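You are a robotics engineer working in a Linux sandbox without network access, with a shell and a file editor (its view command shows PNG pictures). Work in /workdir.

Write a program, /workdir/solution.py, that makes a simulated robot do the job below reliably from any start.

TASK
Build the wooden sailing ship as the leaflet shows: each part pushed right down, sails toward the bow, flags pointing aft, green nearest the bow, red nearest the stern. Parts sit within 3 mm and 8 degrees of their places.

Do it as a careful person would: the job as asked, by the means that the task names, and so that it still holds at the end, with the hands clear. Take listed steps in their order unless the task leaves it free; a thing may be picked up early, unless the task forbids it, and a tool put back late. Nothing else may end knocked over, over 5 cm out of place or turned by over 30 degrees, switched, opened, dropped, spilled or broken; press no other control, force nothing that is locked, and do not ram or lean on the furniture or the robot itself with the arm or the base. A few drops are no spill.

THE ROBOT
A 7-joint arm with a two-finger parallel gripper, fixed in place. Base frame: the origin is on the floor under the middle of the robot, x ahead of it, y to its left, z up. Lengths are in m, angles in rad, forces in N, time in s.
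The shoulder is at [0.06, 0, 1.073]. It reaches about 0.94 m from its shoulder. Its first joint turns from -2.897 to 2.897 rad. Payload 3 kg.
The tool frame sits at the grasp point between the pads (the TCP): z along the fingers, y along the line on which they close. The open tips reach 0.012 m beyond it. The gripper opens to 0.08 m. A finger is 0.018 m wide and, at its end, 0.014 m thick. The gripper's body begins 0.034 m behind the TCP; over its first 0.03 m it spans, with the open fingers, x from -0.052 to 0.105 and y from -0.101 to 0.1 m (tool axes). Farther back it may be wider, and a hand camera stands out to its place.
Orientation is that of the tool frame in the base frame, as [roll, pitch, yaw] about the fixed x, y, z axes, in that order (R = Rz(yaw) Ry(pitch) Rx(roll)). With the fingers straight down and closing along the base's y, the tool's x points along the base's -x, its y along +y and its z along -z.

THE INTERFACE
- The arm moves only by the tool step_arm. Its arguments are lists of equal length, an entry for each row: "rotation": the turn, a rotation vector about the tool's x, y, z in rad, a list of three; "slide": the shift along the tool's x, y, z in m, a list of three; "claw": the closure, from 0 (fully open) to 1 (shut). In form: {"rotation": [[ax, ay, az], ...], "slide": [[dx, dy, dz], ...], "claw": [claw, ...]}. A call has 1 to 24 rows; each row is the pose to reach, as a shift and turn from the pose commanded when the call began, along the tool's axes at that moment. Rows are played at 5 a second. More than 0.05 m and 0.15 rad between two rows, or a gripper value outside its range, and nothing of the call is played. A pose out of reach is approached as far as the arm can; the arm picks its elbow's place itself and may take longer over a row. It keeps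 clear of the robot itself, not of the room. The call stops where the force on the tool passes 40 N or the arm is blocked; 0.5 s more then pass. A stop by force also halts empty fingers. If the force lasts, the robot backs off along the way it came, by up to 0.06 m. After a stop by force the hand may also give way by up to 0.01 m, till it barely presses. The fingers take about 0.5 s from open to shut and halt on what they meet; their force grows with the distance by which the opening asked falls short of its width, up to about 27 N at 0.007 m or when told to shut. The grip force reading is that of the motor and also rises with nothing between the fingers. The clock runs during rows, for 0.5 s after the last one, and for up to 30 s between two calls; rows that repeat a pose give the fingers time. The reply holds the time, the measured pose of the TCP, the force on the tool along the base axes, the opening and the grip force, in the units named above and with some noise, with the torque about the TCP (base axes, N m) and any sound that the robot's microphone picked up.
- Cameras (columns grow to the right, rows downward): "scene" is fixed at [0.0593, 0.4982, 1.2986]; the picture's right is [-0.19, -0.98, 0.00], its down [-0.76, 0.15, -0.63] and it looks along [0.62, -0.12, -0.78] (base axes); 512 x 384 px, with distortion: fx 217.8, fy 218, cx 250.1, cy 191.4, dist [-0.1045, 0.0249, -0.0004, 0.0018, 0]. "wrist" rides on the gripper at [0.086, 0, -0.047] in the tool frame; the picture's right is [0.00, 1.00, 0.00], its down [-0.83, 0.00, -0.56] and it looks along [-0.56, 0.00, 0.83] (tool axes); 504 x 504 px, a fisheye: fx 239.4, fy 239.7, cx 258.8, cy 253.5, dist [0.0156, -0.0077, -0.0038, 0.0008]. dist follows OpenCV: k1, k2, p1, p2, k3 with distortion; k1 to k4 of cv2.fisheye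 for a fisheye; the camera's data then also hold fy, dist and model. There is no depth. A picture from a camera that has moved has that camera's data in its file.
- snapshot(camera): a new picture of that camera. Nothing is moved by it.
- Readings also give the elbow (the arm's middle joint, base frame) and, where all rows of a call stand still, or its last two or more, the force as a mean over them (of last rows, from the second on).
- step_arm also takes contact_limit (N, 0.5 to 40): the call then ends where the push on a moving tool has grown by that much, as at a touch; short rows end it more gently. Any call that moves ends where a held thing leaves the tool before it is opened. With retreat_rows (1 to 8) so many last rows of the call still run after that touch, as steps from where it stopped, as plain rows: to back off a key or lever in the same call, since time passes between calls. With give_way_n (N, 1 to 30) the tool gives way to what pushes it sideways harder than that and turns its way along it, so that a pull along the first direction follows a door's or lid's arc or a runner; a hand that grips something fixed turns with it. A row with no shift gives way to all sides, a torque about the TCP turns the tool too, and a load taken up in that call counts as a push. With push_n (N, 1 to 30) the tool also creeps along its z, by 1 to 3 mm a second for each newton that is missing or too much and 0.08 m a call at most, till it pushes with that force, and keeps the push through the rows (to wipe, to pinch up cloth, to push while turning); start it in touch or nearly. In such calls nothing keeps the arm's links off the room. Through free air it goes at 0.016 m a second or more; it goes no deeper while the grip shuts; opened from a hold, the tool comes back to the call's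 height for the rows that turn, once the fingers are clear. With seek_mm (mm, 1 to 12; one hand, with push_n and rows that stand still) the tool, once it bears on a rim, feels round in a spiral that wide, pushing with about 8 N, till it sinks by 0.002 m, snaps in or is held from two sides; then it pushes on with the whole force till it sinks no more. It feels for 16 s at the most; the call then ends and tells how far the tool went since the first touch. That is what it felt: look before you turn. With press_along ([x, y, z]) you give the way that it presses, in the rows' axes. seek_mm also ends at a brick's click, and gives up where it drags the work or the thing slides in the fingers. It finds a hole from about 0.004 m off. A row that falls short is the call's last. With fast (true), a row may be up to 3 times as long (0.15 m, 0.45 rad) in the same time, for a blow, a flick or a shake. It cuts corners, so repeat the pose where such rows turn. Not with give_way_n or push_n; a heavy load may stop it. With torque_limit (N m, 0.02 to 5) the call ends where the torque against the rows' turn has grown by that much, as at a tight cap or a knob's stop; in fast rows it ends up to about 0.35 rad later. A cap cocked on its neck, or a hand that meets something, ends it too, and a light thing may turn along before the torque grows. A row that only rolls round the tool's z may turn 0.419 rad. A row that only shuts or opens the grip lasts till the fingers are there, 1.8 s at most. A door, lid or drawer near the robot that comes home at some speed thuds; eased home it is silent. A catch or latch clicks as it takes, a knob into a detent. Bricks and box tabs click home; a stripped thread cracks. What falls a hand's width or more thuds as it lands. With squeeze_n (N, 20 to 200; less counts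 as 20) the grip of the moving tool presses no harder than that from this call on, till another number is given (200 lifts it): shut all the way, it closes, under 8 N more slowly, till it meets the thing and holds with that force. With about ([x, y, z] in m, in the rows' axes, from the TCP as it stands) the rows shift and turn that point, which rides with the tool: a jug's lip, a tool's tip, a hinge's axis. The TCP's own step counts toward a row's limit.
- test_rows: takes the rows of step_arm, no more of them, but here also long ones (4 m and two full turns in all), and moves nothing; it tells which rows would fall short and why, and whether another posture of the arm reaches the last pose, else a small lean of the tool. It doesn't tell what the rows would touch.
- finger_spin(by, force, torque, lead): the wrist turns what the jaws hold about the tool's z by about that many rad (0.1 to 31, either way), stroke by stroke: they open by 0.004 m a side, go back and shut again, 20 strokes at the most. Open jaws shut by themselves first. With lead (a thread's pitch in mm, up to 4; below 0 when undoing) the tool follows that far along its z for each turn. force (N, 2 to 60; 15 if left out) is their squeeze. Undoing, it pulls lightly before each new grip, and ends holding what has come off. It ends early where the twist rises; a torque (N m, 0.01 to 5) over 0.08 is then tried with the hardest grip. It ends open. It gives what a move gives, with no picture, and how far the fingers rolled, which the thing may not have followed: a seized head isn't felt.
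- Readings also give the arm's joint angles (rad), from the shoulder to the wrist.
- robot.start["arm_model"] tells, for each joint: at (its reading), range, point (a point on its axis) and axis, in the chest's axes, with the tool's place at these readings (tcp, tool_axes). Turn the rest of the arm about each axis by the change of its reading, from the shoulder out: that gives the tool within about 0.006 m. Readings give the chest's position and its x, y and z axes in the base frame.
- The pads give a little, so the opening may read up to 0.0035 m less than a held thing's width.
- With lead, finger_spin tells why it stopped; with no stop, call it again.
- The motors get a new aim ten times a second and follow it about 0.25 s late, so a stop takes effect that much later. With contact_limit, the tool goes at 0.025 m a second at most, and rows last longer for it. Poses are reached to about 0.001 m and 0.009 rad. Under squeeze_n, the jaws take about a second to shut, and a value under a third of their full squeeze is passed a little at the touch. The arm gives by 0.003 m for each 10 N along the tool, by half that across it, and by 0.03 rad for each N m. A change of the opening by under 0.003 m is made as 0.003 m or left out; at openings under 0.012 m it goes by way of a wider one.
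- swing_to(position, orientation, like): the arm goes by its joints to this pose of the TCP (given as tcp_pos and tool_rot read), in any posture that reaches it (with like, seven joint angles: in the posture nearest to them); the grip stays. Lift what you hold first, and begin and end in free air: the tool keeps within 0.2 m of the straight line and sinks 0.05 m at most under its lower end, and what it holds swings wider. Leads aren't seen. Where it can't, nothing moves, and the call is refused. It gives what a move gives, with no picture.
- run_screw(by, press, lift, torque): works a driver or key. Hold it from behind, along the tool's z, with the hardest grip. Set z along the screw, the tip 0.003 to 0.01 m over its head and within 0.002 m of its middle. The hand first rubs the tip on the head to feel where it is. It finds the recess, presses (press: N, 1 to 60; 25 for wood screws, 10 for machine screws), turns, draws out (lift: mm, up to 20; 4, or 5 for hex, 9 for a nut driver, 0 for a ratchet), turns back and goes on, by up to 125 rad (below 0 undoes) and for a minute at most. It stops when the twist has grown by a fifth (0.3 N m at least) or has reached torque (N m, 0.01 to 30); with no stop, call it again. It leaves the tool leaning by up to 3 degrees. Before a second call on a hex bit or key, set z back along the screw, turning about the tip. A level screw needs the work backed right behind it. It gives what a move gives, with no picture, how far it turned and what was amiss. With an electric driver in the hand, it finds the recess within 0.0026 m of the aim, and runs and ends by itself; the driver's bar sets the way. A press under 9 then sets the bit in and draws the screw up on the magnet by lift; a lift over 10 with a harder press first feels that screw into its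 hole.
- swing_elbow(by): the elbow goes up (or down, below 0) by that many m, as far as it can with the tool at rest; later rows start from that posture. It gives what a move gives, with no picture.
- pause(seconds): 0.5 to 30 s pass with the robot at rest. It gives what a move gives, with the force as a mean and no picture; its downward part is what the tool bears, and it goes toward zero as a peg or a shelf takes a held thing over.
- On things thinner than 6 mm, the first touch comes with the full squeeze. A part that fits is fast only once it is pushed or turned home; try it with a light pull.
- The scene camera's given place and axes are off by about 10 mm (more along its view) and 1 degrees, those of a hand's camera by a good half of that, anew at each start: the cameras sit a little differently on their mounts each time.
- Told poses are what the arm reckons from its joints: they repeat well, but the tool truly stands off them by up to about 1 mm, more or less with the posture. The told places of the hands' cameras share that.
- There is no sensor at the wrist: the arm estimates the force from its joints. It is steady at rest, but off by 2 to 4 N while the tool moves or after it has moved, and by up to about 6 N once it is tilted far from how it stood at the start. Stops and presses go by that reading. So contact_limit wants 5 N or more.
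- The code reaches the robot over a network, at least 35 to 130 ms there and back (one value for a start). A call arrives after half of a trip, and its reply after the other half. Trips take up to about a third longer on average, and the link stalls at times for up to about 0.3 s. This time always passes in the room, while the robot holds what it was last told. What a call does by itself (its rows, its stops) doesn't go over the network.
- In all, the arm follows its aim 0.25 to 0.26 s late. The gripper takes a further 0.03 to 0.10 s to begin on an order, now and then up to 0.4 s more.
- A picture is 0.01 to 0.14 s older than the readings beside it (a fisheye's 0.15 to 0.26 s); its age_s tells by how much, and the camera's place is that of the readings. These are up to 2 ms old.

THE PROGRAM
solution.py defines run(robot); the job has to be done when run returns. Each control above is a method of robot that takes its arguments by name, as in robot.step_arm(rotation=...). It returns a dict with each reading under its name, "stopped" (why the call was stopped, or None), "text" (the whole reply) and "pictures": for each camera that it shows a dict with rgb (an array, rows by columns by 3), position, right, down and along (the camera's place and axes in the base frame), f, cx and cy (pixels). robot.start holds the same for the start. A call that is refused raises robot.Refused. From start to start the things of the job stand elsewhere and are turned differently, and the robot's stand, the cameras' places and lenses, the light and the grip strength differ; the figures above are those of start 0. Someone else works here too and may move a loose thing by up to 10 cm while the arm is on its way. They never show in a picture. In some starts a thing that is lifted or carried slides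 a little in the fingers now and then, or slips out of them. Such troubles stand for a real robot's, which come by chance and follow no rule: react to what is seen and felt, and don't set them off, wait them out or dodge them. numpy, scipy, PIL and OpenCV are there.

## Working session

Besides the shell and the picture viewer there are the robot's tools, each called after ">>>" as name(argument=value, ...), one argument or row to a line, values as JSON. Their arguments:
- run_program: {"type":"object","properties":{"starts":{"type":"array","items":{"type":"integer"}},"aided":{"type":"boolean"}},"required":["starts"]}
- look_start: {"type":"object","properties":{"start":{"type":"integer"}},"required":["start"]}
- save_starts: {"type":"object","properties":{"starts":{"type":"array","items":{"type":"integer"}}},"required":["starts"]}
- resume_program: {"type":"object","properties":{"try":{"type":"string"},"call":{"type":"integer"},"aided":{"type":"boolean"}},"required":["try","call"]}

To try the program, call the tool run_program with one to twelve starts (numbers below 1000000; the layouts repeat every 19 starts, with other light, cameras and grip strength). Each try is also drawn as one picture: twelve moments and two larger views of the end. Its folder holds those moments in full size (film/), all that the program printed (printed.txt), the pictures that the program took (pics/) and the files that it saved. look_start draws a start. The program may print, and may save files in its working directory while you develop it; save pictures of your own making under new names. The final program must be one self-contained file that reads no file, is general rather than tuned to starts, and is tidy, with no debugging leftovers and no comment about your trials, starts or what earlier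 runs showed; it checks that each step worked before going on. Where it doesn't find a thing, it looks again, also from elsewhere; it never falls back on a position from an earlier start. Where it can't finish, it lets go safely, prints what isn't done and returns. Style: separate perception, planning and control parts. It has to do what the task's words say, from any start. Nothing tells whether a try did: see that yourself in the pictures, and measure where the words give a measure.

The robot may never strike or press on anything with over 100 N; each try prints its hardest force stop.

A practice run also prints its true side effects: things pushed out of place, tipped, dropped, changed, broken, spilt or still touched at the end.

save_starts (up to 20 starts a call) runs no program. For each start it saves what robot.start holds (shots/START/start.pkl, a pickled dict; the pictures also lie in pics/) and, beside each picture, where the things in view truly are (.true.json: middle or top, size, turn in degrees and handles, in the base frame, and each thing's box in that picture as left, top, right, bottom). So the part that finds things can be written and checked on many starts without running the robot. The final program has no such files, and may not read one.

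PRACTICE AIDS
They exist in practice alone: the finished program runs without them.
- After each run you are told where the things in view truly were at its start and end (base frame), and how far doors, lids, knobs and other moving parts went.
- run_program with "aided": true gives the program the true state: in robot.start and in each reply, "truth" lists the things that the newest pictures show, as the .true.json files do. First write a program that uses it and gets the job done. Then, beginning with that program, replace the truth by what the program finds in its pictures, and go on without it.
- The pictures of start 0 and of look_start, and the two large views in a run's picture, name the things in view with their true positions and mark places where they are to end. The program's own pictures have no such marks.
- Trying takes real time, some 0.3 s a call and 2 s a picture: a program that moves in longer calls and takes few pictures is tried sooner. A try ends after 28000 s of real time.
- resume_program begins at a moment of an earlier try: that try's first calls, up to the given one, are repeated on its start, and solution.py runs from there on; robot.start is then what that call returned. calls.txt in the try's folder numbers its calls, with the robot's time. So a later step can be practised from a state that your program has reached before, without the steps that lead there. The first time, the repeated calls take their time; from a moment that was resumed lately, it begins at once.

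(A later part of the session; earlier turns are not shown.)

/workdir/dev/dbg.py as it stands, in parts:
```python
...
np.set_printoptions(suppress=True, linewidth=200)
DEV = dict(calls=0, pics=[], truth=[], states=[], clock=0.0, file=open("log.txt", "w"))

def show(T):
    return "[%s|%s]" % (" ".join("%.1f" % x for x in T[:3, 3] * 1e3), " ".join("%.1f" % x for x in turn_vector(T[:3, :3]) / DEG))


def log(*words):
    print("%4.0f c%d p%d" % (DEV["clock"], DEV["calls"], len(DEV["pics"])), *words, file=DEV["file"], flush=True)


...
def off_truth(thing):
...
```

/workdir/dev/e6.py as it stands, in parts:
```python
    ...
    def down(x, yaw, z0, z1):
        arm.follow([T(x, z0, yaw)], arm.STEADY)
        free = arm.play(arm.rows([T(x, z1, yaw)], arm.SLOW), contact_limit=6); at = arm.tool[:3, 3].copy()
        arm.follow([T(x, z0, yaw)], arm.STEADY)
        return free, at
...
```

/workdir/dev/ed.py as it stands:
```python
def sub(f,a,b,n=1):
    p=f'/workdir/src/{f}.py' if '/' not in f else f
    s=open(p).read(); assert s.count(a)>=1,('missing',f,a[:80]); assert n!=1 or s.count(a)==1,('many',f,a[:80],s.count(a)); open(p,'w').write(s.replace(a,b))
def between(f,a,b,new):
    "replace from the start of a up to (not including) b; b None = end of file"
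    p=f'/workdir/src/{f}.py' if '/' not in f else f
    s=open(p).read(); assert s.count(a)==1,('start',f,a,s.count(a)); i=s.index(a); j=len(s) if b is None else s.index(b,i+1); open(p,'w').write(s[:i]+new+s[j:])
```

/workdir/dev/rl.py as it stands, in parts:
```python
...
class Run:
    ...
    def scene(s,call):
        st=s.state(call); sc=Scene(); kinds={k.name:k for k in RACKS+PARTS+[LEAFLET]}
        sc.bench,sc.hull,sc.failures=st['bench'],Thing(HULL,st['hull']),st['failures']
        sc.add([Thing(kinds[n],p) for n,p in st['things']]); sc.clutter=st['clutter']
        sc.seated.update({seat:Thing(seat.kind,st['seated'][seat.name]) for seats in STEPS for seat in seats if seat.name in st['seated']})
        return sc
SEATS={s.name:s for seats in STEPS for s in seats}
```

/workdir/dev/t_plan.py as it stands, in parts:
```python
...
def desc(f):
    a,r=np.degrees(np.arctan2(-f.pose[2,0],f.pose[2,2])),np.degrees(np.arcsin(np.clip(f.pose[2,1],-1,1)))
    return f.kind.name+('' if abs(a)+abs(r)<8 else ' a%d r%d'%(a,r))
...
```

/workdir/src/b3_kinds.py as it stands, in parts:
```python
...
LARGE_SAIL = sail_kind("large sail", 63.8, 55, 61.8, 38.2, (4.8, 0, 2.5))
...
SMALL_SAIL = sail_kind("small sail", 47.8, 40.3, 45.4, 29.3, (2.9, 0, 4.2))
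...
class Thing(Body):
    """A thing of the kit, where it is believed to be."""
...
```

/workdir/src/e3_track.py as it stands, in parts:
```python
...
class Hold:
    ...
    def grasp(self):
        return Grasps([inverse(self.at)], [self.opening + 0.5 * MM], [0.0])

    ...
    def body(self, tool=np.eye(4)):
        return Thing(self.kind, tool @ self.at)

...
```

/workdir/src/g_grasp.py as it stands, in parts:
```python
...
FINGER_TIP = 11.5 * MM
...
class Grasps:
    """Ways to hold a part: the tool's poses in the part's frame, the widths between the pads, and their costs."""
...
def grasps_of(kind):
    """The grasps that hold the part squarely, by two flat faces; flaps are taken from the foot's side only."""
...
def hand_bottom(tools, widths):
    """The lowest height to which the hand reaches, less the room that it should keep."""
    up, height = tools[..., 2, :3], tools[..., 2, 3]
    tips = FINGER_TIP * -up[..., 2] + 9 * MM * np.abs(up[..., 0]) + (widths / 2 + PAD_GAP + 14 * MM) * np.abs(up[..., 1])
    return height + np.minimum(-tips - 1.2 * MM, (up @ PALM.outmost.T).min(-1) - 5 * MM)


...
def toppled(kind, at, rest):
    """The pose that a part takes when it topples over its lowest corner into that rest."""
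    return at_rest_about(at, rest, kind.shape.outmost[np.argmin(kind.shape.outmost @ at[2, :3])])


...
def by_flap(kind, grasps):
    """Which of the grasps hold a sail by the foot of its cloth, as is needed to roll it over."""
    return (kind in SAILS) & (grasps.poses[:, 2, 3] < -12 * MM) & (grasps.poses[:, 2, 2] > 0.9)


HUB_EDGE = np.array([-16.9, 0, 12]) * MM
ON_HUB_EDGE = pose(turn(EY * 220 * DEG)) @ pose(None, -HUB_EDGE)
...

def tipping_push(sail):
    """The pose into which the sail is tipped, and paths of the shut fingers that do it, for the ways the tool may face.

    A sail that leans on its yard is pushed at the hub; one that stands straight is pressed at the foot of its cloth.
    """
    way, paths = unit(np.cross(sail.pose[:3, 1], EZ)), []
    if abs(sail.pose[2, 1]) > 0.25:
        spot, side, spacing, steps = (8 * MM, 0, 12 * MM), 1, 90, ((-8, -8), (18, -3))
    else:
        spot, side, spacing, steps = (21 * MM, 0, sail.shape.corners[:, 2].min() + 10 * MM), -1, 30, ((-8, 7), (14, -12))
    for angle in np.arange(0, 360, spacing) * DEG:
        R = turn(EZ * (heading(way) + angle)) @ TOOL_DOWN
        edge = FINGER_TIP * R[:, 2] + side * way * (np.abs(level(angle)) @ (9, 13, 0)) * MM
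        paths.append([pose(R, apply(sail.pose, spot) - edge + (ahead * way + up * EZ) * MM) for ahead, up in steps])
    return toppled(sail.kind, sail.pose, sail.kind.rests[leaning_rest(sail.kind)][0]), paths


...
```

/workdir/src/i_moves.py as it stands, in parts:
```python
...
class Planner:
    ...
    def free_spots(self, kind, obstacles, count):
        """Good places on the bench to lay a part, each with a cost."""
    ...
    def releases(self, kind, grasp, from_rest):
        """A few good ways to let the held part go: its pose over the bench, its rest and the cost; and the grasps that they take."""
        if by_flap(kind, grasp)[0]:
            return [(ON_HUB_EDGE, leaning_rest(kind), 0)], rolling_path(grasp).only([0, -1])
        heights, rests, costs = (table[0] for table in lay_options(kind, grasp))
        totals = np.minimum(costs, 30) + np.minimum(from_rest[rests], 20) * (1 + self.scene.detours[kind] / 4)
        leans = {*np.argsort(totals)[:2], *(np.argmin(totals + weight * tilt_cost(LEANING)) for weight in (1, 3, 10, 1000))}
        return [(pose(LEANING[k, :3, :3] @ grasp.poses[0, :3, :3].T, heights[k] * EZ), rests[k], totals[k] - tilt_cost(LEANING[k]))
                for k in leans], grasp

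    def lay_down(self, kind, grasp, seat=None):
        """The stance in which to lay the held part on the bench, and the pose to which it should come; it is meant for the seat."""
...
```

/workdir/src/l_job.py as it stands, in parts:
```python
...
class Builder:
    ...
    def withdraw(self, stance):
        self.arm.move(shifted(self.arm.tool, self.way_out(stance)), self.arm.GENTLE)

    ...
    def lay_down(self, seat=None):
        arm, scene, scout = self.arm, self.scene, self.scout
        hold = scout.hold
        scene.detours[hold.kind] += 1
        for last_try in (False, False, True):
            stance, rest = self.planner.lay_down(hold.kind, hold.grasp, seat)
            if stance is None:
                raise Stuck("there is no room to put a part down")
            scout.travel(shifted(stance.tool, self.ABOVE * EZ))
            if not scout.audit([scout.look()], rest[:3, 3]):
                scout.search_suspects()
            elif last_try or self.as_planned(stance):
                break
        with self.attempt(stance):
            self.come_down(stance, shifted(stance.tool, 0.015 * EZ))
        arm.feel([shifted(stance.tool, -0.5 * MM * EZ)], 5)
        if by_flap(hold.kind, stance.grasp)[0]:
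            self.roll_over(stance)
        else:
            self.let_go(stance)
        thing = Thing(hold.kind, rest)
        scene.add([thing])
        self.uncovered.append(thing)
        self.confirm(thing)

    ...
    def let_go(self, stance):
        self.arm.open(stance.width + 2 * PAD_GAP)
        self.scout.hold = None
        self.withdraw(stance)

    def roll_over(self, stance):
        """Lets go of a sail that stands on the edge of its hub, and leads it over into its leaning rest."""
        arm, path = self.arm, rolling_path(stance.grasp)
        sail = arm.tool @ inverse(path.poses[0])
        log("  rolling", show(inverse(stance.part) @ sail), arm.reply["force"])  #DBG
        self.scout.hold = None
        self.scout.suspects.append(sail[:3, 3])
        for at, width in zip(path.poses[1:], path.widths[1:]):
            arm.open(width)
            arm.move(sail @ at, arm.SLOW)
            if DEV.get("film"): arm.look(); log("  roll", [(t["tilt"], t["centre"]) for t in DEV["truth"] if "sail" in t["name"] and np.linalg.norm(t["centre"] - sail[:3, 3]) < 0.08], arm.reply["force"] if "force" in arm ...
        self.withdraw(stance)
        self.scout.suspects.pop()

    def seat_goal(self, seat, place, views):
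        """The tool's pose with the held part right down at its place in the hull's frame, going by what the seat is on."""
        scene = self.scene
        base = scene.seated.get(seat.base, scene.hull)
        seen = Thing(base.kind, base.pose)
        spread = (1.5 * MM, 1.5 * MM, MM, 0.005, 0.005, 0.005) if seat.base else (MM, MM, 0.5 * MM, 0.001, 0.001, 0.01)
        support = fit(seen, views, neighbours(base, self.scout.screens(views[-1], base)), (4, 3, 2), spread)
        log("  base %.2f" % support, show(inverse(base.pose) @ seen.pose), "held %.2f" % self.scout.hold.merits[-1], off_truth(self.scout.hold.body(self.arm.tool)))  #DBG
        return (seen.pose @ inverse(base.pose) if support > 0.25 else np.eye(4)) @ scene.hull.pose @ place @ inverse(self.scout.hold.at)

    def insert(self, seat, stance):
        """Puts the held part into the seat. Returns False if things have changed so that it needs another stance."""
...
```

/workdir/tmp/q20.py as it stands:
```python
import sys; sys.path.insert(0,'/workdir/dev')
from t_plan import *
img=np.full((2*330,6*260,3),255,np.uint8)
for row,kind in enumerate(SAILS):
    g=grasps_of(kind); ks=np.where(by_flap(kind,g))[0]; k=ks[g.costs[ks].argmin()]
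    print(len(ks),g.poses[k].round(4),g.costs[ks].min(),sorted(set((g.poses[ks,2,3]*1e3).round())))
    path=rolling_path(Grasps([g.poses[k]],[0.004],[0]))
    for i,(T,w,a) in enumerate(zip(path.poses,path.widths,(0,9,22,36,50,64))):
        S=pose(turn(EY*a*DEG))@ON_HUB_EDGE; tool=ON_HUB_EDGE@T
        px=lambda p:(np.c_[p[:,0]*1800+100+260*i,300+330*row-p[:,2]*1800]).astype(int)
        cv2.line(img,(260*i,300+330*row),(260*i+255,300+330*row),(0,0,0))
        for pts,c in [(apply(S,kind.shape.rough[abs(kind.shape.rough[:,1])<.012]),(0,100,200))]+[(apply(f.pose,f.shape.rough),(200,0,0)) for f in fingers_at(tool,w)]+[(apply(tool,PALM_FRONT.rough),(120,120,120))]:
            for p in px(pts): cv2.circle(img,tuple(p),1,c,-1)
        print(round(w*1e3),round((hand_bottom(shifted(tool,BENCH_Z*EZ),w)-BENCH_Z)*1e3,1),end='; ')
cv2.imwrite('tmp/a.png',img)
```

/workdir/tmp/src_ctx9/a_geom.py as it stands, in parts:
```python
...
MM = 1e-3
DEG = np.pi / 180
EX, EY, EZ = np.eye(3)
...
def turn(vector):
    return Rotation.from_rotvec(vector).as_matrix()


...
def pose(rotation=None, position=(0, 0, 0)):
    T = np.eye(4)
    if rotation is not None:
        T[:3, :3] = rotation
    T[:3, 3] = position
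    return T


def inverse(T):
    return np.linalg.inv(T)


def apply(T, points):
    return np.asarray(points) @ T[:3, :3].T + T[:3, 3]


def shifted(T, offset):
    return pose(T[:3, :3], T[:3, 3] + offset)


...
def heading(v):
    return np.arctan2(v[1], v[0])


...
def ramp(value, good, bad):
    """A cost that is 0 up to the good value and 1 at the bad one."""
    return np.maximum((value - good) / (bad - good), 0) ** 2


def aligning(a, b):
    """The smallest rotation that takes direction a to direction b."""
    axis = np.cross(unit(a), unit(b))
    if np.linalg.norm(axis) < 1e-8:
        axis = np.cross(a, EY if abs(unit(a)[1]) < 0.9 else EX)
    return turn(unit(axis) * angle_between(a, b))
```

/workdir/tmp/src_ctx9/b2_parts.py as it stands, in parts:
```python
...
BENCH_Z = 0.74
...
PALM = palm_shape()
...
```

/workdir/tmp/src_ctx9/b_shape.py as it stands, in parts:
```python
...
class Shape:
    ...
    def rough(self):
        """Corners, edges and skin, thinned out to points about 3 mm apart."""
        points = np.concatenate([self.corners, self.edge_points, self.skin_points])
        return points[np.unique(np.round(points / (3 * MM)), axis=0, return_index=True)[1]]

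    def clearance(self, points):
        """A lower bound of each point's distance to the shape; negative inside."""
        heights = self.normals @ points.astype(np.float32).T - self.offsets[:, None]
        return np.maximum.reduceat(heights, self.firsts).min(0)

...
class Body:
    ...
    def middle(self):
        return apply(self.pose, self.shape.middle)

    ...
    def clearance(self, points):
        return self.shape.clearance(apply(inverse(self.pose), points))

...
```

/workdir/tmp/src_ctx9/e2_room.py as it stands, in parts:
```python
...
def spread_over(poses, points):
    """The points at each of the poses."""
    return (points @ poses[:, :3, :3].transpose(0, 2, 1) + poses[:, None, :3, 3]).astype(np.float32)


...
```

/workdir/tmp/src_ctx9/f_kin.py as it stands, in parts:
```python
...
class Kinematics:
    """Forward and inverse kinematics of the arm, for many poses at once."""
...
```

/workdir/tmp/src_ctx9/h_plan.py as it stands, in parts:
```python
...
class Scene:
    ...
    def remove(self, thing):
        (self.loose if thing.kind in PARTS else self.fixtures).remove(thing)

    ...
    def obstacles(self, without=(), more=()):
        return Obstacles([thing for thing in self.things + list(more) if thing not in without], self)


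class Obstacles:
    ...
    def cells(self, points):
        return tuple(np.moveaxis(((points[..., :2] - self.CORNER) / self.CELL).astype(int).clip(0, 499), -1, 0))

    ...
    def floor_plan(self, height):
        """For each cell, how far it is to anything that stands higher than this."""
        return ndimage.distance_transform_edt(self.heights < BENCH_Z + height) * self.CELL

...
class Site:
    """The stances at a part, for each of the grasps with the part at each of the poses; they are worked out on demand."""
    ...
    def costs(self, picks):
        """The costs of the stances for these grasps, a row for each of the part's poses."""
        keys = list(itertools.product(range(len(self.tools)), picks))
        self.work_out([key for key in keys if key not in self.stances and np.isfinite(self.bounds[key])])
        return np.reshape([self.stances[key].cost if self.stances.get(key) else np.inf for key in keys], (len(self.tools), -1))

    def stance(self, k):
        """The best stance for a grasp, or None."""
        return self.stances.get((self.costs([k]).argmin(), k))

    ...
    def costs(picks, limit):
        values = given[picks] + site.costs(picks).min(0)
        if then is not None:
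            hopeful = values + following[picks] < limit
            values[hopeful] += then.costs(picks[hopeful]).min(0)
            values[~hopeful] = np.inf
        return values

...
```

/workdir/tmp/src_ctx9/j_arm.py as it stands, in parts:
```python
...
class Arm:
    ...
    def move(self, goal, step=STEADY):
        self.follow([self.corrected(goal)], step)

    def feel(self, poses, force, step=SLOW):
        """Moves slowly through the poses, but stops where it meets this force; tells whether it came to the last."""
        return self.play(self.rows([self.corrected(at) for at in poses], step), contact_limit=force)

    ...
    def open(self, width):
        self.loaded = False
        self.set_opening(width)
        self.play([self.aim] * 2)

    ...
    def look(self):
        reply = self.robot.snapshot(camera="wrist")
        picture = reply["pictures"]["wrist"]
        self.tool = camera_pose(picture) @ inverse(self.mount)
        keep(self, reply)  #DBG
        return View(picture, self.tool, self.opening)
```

View /workdir/tmp/a.png

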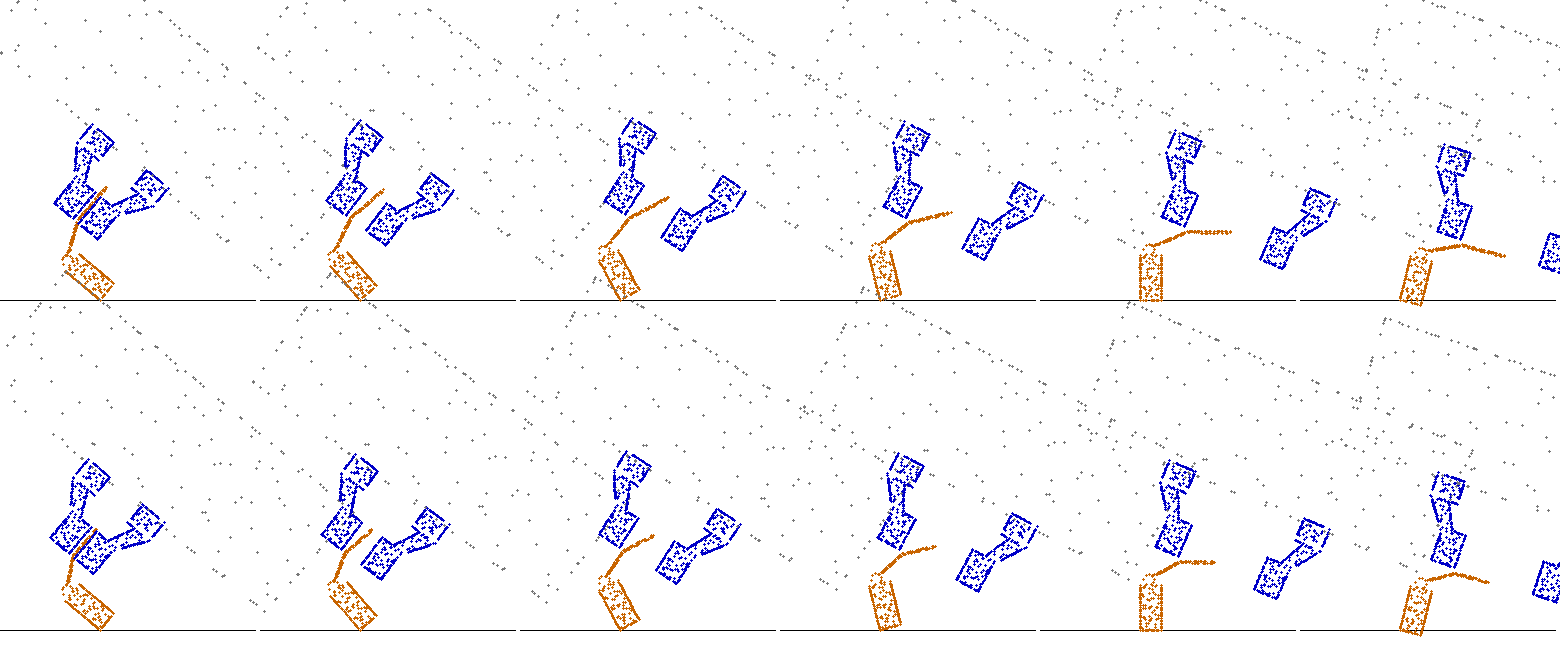

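```bash
cd /workdir && python - <<'E'
import sys; sys.path.insert(0,'dev')
from ed import *
between('g_grasp','HUB_EDGE = np.array','def tipping_push','''def on_hub_edge(grasp):
    """The pose of a sail that hangs by its flap and stands on the back edge of its hub, tipped as far as the hand allows."""
    for angle in range(220, 200, -2):
        at = pose(turn(EY * angle * DEG)) @ pose(None, (16.9 * MM, 0, -12 * MM))
        if hand_bottom(at @ grasp.poses[0], grasp.widths[0]) > 2 * MM:
            break
    return at


def rolling_path(grasp):
    """The tool's poses and openings that roll over a sail which stands on the edge of its hub, in the sail's frame.

    The fingers open step by step, while the tip of the one on the cloth's front leads it round the edge and down.
    """
    sail, front = on_hub_edge(grasp), np.sign(grasp.poses[0, 0, 1]) * EY / 2
    held, path = sail @ grasp.poses[0], [(grasp.poses[0], grasp.widths[0], 0)]
    tip = apply(held, front * grasp.widths[0] + FINGER_TIP * EZ)
    tips = [turn(EY * angle * DEG) @ tip for angle in (10, 23, 37, 52)] + [(x * MM, tip[1], z * MM) for x, z in ((36, 37), (48, 28))]
    for tip, width, back in zip(tips, np.multiply((13, 21, 32, 44, 50, 50), MM), range(4, 28, 4)):
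        R = turn(EY * -back * DEG) @ held[:3, :3]
        path.append((inverse(sail) @ pose(R, tip - R @ (front * width + FINGER_TIP * EZ)), width, 0))
    return Grasps(*zip(*path))


''')
sub('i_moves','[(ON_HUB_EDGE, leaning_rest','[(on_hub_edge(grasp), leaning_rest')
sub('l_job','''        arm.feel([shifted(stance.tool, -0.5 * MM * EZ)], 5)
        if by_flap(hold.kind, stance.grasp)[0]:
            self.roll_over(stance)
        else:
            self.let_go(stance)
        thing = Thing(hold.kind, rest)
''','''        if by_flap(hold.kind, stance.grasp)[0]:
            self.roll_over(stance)
        else:
            arm.feel([shifted(stance.tool, -0.5 * MM * EZ)], 5)
            self.let_go(stance)
        thing = Thing(hold.kind, rest)
''')
between('l_job','    def roll_over(self','    def seat_goal','''    def roll_over(self, stance):
        """Sets a sail on the edge of its hub, and leads it over into its leaning rest."""
        arm, path = self.arm, rolling_path(stance.grasp)
        arm.feel([shifted(stance.tool, -1.5 * MM * EZ)], 5)
        log("  rolling", show(inverse(stance.tool) @ arm.tool), arm.reply["force"], "tilt %.0f" % (np.arccos(-arm.tool[2, 2]) / DEG), off_truth(self.scout.hold.body(arm.tool)))  #DBG
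        for at, width in zip(path.poses[1:], path.widths[1:]):
            arm.open(width)
            arm.move(stance.part @ at, arm.SLOW)
            if DEV.get("film"): arm.look(); log("  roll", [(t["tilt"], t["centre"]) for t in DEV["truth"] if "sail" in t["name"] and np.linalg.norm(t["centre"] - stance.part[:3, 3]) < 0.08], arm.reply["force"] if "force" in arm.reply else "")  #DBG
        self.scout.hold = None
        self.withdraw(stance)

''')
sub('tmp/q20.py','''    path=rolling_path(Grasps([g.poses[k]],[0.004],[0]))''','''    G=Grasps([g.poses[k]],[0.004],[0]); path=rolling_path(G); ON_HUB_EDGE=on_hub_edge(G); print('tilt',np.degrees(np.arccos(ON_HUB_EDGE[2,2])))''')
sub('tmp/q20.py','(0,9,22,36,50,64)','(0,10,23,37,52,66,85)')
sub('tmp/q20.py','6*260','7*230');sub('tmp/q20.py','260*i','230*i',n=9);sub('tmp/q20.py','1800','1500',n=9)
E
OMP_NUM_THREADS=1 python tmp/q20.py | cut -c1-100 | grep -v "^ \["
cat > tmp/q21.py <<'E'
import sys; sys.path.insert(0,'/workdir/dev')
from rl import *
from t_plan import desc
for start,call in ((145,123),(134,66)):
    r=Run(25,start); sc=r.scene(call); P=Planner(Kinematics(r.d['start']),sc)
    t=[t for t in sc.loose if t.kind is LARGE_SAIL and t.pose[2,2]<-.9][0]; sc.remove(t); kind=t.kind
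    print([(desc(f),(f.middle[:2]*1e3).round()) for f in sc.loose if 'green' in f.kind.name])
    g=grasps_of(kind); ks=np.where(by_flap(kind,g))[0]; k=ks[g.costs[ks].argmin()]; G=Grasps([g.poses[k]],[0.004],[0])
    rel,gs=P.releases(kind,G,None); crowd=sc.obstacles(); fp=crowd.floor_plan(MM)
    for spot,cost in P.free_spots(kind,crowd,6):
        ats=[];rooms=[]
        for yaw in range(0,360,30):
            at=pose(turn(EZ*yaw*DEG))@rel[0][0]; at=shifted(at,(*(spot-apply(at,kind.centre))[:2],BENCH_Z+.1*MM)); ats.append(at)
            fallen=toppled(kind,at,kind.rests[rel[0][1]][0]); rooms.append(fp[crowd.cells(spread_over(np.array([at,fallen]),kind.shape.rough[::6]))].min()*1e3)
        s=Site(P.kin,kind,ats,gs,crowd); c=s.costs(range(2))
        print((spot[:2]*1e3).round(),'%.1f'%cost,' '.join('%.0f:%.0f/%.0f'%(a,*b) for a,b in zip(rooms,c)))
E
OMP_NUM_THREADS=1 python tmp/q21.py
```

```text
120 [[ 0.      1.      0.      0.0215]
tilt 140.00000000000003
4 7.7; 13 14.7; 21 21.1; 32 20.0; 44 12.9; 50 12.4; 50 7.9; 118 [[ 0.      1.      0.      0.0215]
tilt 140.00000000000003
4 5.1; 13 12.5; 21 19.5; 32 19.2; 44 13.0; 50 12.4; 50 7.9; 
[('green flag', array([429., 338.]))]
[363. 394.] 0.6 0:1/2 0:3/inf 0:inf/inf 0:inf/0 0:inf/inf 0:inf/1 0:3/0 0:inf/0 10:inf/0 0:1/0 5:inf/1 0:inf/2
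[187. 741.] 1.1 0:inf/inf 5:inf/inf 7:inf/inf 0:inf/inf 11:inf/inf 10:inf/inf 0:inf/inf 0:inf/inf 5:inf/inf 0:inf/inf 0:inf/inf 0:2/inf
[618. 309.] 0.9 0:inf/inf 0:inf/inf 0:inf/inf 0:inf/inf 0:inf/inf 0:inf/inf 0:inf/inf 0:inf/inf 0:inf/inf 0:inf/inf 0:inf/inf 10:inf/inf
[314. 599.] 0.9 0:inf/inf 5:inf/inf 0:inf/inf 0:inf/inf 0:inf/inf 0:inf/inf 0:inf/inf 0:inf/inf 0:inf/inf 0:inf/inf 0:inf/1 0:inf/inf
[427. 401.] 0.2 0:inf/inf 0:inf/inf 0:inf/inf 0:inf/inf 0:inf/inf 0:inf/inf 0:2/0 0:inf/0 0:inf/0 0:2/1 0:2/3 0:inf/inf
[851. 302.] 2.3 0:inf/inf 5:inf/inf 7:inf/inf 14:inf/inf 7:inf/inf 0:inf/inf 0:inf/inf 0:inf/inf 5:3/inf 0:inf/inf 0:inf/inf 0:inf/inf
[('green flag', array([254., 492.]))]
[585. 257.] 0.8 0:inf/inf 5:inf/inf 0:inf/inf 0:inf/inf 0:inf/inf 0:inf/1 0:inf/inf 0:inf/inf 0:inf/inf 0:2/inf 0:inf/inf 0:inf/inf
[  8. 769.] 1.5 0:inf/inf 0:inf/inf 0:inf/inf 0:inf/inf 0:inf/inf 0:inf/inf 0:inf/inf 0:inf/inf 0:inf/inf 0:inf/inf 0:inf/inf 0:2/inf
[600. 412.] 1.1 0:inf/1 0:inf/inf 0:inf/inf 0:inf/inf 0:inf/inf 0:inf/inf 0:inf/inf 0:inf/inf 0:inf/inf 0:inf/inf 0:inf/inf 0:inf/inf
[479. 377.] 0.9 0:inf/inf 0:inf/inf 0:inf/inf 0:inf/inf 0:inf/inf 0:inf/inf 0:inf/inf 0:inf/inf 0:inf/inf 0:inf/inf 0:inf/inf 0:inf/inf
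[275. 428.] 0.9 0:inf/inf 0:inf/inf 0:inf/inf 0:inf/inf 0:inf/inf 0:inf/inf 0:1/0 0:inf/0 0:inf/2 0:inf/1 0:inf/1 0:inf/inf
[134. 613.] 1.2 0:inf/inf 0:inf/inf 0:inf/inf 0:inf/inf 0:inf/inf 0:inf/inf 0:inf/inf 0:inf/inf 0:inf/inf 0:inf/inf 0:inf/inf 0:inf/inf
```

View /workdir/tmp/a.png

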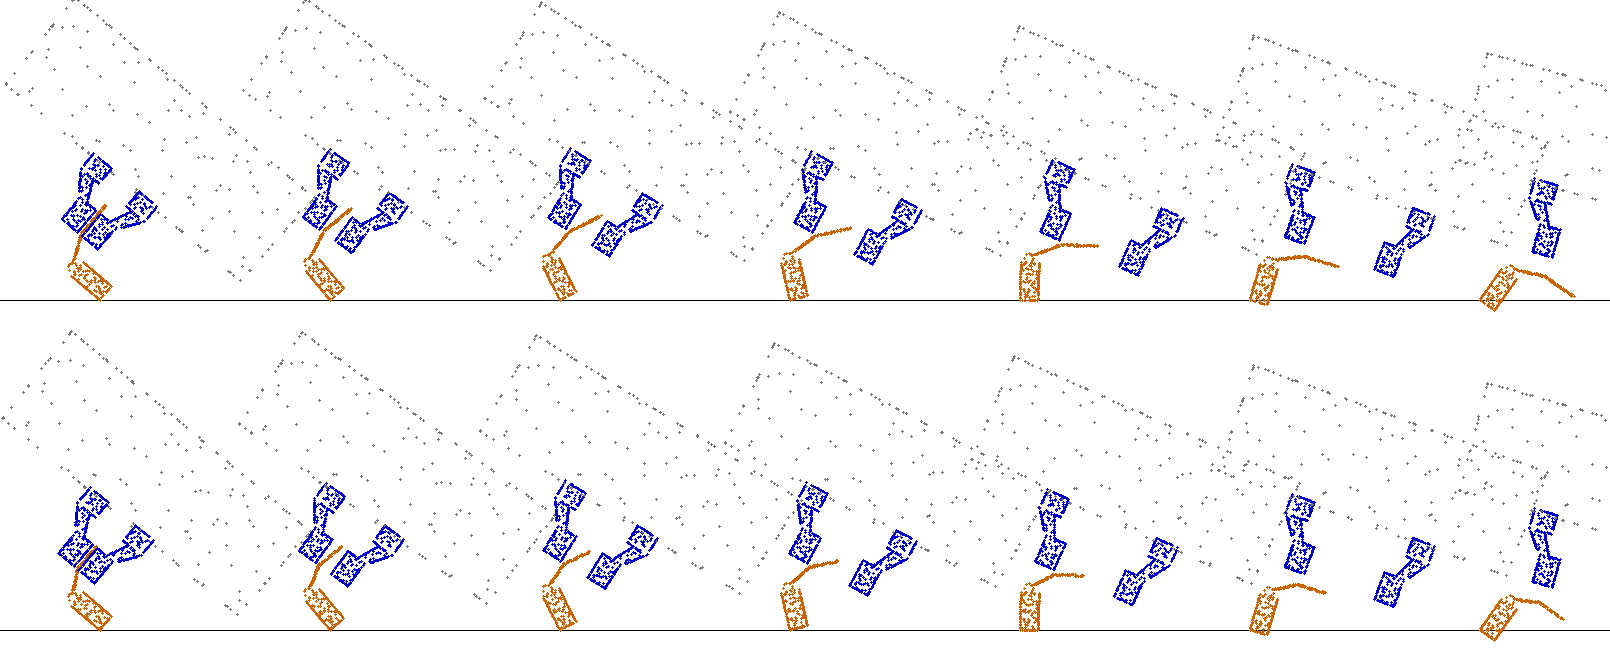

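```bash
cd /workdir && python - <<'E'
import sys; sys.path.insert(0,'dev')
from ed import *
between('i_moves','    def free_spots(self','    def releases(self','''    def free_places(self, kind, obstacles, covered, hand):
        """A few good places on the bench for each heading, with their costs, for a part that covers these points.

        hand: the points of the hand that lays it there.
        """
        along = apply(inverse(self.scene.bench), self.scene.hull.middle)[0]
        grid = np.mgrid[along - 0.45:along + 0.45:0.01, 0.05:0.4:0.01, 0:1].reshape(3, -1).T
        spots = apply(self.scene.bench, grid)
        low, tall = obstacles.floor_plan(MM), obstacles.floor_plan(0.04)[obstacles.cells(spots)]
        reach = np.linalg.norm((spots - self.kin.shoulder)[:, :2], axis=1)
        siting = ramp(tall, 0.15, 0.06) + ramp(grid[:, 1] - kind.shape.radius, 0.08, 0.03) + ramp(abs(reach - 0.53), 0, 0.25)
        heights = cv2.dilate(obstacles.heights, np.ones((5, 5)))
        covered, hand = thinned(covered * (1, 1, 0), 8 * MM), thinned(hand[hand[:, 2] < 0.12], 0.025)
        for R in (turn(EZ * yaw * DEG) for yaw in range(0, 360, 30)):
            room = low[obstacles.cells(spots[:, None] + covered @ R.T)].min(1)
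            costs = siting + ramp(room, 0.035, 0.016) + 20 * (room < 8 * MM)
            ranks = costs + 5 * (heights[obstacles.cells(spots[:, None] + hand @ R.T)] > BENCH_Z + hand[:, 2] - 4 * MM).any(1)
            for _ in range(6):
                best = ranks.argmin()
                yield pose(R, spots[best]), costs[best]
                ranks[np.linalg.norm(spots - spots[best], axis=1) < 0.06] = np.inf

''')
between('i_moves','        crowd = self.scene.obstacles(more=coming)\n','        site = Site(self.kin, kind, [at for at, *_','''        crowd, options = self.scene.obstacles(more=coming), []
        for at, rest, cost in releases:
            fallen = shifted(toppled(kind, at, kind.rests[rest][0]), -BENCH_Z * EZ)
            poses = pose(None, -apply(fallen, kind.centre) * (1, 1, 0)) @ [shifted(at, 0.1 * MM * EZ), fallen]
            covered, hand = spread_over(poses, kind.shape.rough), spread_over(poses[0] @ grasps.poses, PALM.rough)
            for place, siting in self.free_places(kind, crowd, np.concatenate(covered), np.concatenate(hand)):
                options.append((*place @ poses, rest, cost + siting))
''')
E
grep -n -A8 "def spread_over\|def thinned\|def rough" src/*.py | head -50; grep -n "np.unique" src/*.py
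```

```text
src/b_shape.py:132:    def rough(self):
src/b_shape.py-133-        """Corners, edges and skin, thinned out to points about 3 mm apart."""
src/b_shape.py-134-        points = np.concatenate([self.corners, self.edge_points, self.skin_points])
src/b_shape.py-135-        return points[np.unique(np.round(points / (3 * MM)), axis=0, return_index=True)[1]]
src/b_shape.py-136-
src/b_shape.py-137-    def clearance(self, points):
src/b_shape.py-138-        """A lower bound of each point's distance to the shape; negative inside."""
src/b_shape.py-139-        heights = self.normals @ points.astype(np.float32).T - self.offsets[:, None]
src/b_shape.py-140-        return np.maximum.reduceat(heights, self.firsts).min(0)
--
src/e2_room.py:28:def spread_over(poses, points):
src/e2_room.py-29-    """The points at each of the poses."""
src/e2_room.py-30-    return (points @ poses[:, :3, :3].transpose(0, 2, 1) + poses[:, None, :3, 3]).astype(np.float32)
src/e2_room.py-31-
src/e2_room.py-32-
src/e2_room.py-33-def find_bench(views, rng):
src/e2_room.py-34-    """A frame on the bench's front edge, with x along the edge and y across the bench."""
src/e2_room.py-35-    strip = np.array([(x, y, 0) for y in (-0.016, -0.004, 0.004, 0.016) for x in np.linspace(-0.45, 0.45, 30)])
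src/e2_room.py-36-
--
src/g_grasp.py:72:def rough_grasps(thing):
src/g_grasp.py-73-    """Grasps at any heading that will do to shift the part; the pads may take it askew or by its ends."""
src/g_grasp.py-74-    rows, kind = [(np.eye(4), 0, np.inf)], thing.kind
src/g_grasp.py-75-    holds = [(*block, most_skew * DEG, risk) for pinches, most_skew, risk in ((kind.pinches, 47, 0), (kind.ends, 47, 0.5), (kind.flaps, 10, 0.5))
src/g_grasp.py-76-             for block in blocks(pinches)]
src/g_grasp.py-77-    for yaw, lean, roll in itertools.product(np.arange(0, 180, 10), np.arange(-45, 46, 15), (0, -13, 13)):
src/g_grasp.py-78-        R = thing.pose[:3, :3].T @ Rotation.from_euler("ZYX", (yaw, lean, roll), degrees=True).as_matrix() @ TOOL_DOWN
src/g_grasp.py-79-        for block, axis, most_skew, risk in holds:
src/g_grasp.py-80-            skew = np.arccos(min(abs(R[axis, 1]), 1))
src/b_shape.py:135:        return points[np.unique(np.round(points / (3 * MM)), axis=0, return_index=True)[1]]
src/e_find.py:89:    groups = (materials[:, None] == np.unique(materials)).astype(np.float32)
```

```bash
cd /workdir && python - <<'E'
import sys; sys.path.insert(0,'dev')
from ed import *
sub('b_shape','''        points = np.concatenate([self.corners, self.edge_points, self.skin_points])
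        return points[np.unique(np.round(points / (3 * MM)), axis=0, return_index=True)[1]]
''','''        return thinned(np.concatenate([self.corners, self.edge_points, self.skin_points]), 3 * MM)
''')
sub('a_geom','def aligning(a, b):','''def thinned(points, spacing):
    return points[np.unique(np.round(points / spacing), axis=0, return_index=True)[1]]


def aligning(a, b):''')
E
cat > tmp/q21.py <<'E'
import sys; sys.path.insert(0,'/workdir/dev')
from rl import *
from t_plan import desc
for start,call,kind in ((145,123,LARGE_SAIL),(134,66,LARGE_SAIL),(135,119,SMALL_SAIL),(148,109,SMALL_SAIL)):
    r=Run(25,start); sc=r.scene(call); P=Planner(Kinematics(r.d['start']),sc)
    t=[t for t in sc.loose if t.kind is kind and t.pose[2,2]<-.9][0]; sc.remove(t)
    g=grasps_of(kind); ks=np.where(by_flap(kind,g))[0]
    for k in ks[np.argsort(g.costs[ks])[[0,20]]]:
        G=Grasps([g.poses[k]],[0.004],[0]); t0=time.time()
        st,at=P.lay_down(kind,G,SEATS[kind.name+' in the middle']); f=Thing(kind,at)
        print(start,'%.1fs'%(time.time()-t0),(f.middle*1e3).round(),'cost %.1f'%st.cost,'room %.0f'%min(1e3*f.clearance(o.skin).min() for o in sc.things),desc(f),(st.part[:3,3]*1e3).round(1),round(Thing(kind,st.part).lowest,4))
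E
OMP_NUM_THREADS=1 python tmp/q21.py & OMP_NUM_THREADS=1 python dev/t_plan.py "[12,15]" | cut -c1-700; wait
```

```text
145 3.5s [346. 373. 746.] cost 0.9 room 20 large sail a-50 r0 [382.7 373.1 760.2] 0.7401
145 3.6s [346. 373. 746.] cost 0.9 room 20 large sail a-50 r0 [382.7 373.1 760.2] 0.7401
134 4.8s [123. 415. 746.] cost 0.9 room 15 large sail a-50 r0 [159.6 414.9 760.2] 0.7401
134 4.1s [123. 415. 746.] cost 0.9 room 15 large sail a-50 r0 [159.6 414.9 760.2] 0.7401
135 3.5s [368. 228. 747.] cost 0.9 room 20 small sail a-43 r0 [400.8 228.  760.2] 0.7401
135 2.7s [368. 228. 747.] cost 0.9 room 20 small sail a-43 r0 [400.8 228.  760.2] 0.7401
148 3.4s [394. 166. 747.] cost 0.9 room 32 small sail a-43 r0 [427.6 166.1 760.2] 0.7401
148 3.9s [394. 166. 747.] cost 0.9 room 32 small sail a-43 r0 [427.6 166.1 760.2] 0.7401
12 t94 26 aside large sail w18-> a-50 r0 6.9 t12; regrasp cannon w31-> 5.0 t9; regrasp cannon w24-> 7.1 t13; regrasp large sail a179 r0 w27-> a-179 r-2 14.1 t18; regrasp large sail a-179 r-2 w6-> a-50 r0 8.0 t5; topmast direct 15.2; small sail a-43 r0 direct 3.9; regrasp small sail a-42 r0 w18-> a-43 r0 7.7 t13
15 t114 28 regrasp helm w25-> 5.1 t7; pre topmast w8-> 10.3 t32; pre red flag w27-> 6.7 t27; regrasp cannon w32-> 5.3 t5; regrasp large sail a-179 r0 w6-> a-50 r0 7.0 t5; large sail a-50 r0 direct 3.7; regrasp small sail a-179 r0 w6-> a-43 r0 6.9 t5; regrasp small sail a-42 r0 w29-> a-43 r0 8.7 t6; regrasp green flag w15-> 5.5 t5
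```

```bash
cd /workdir && sed -i 's/DEV = dict(calls=0,/DEV = dict(film=True, calls=0,/' dev/dbg.py && LIMIT=65 python dev/build.py
```

```text
2921 lines
```

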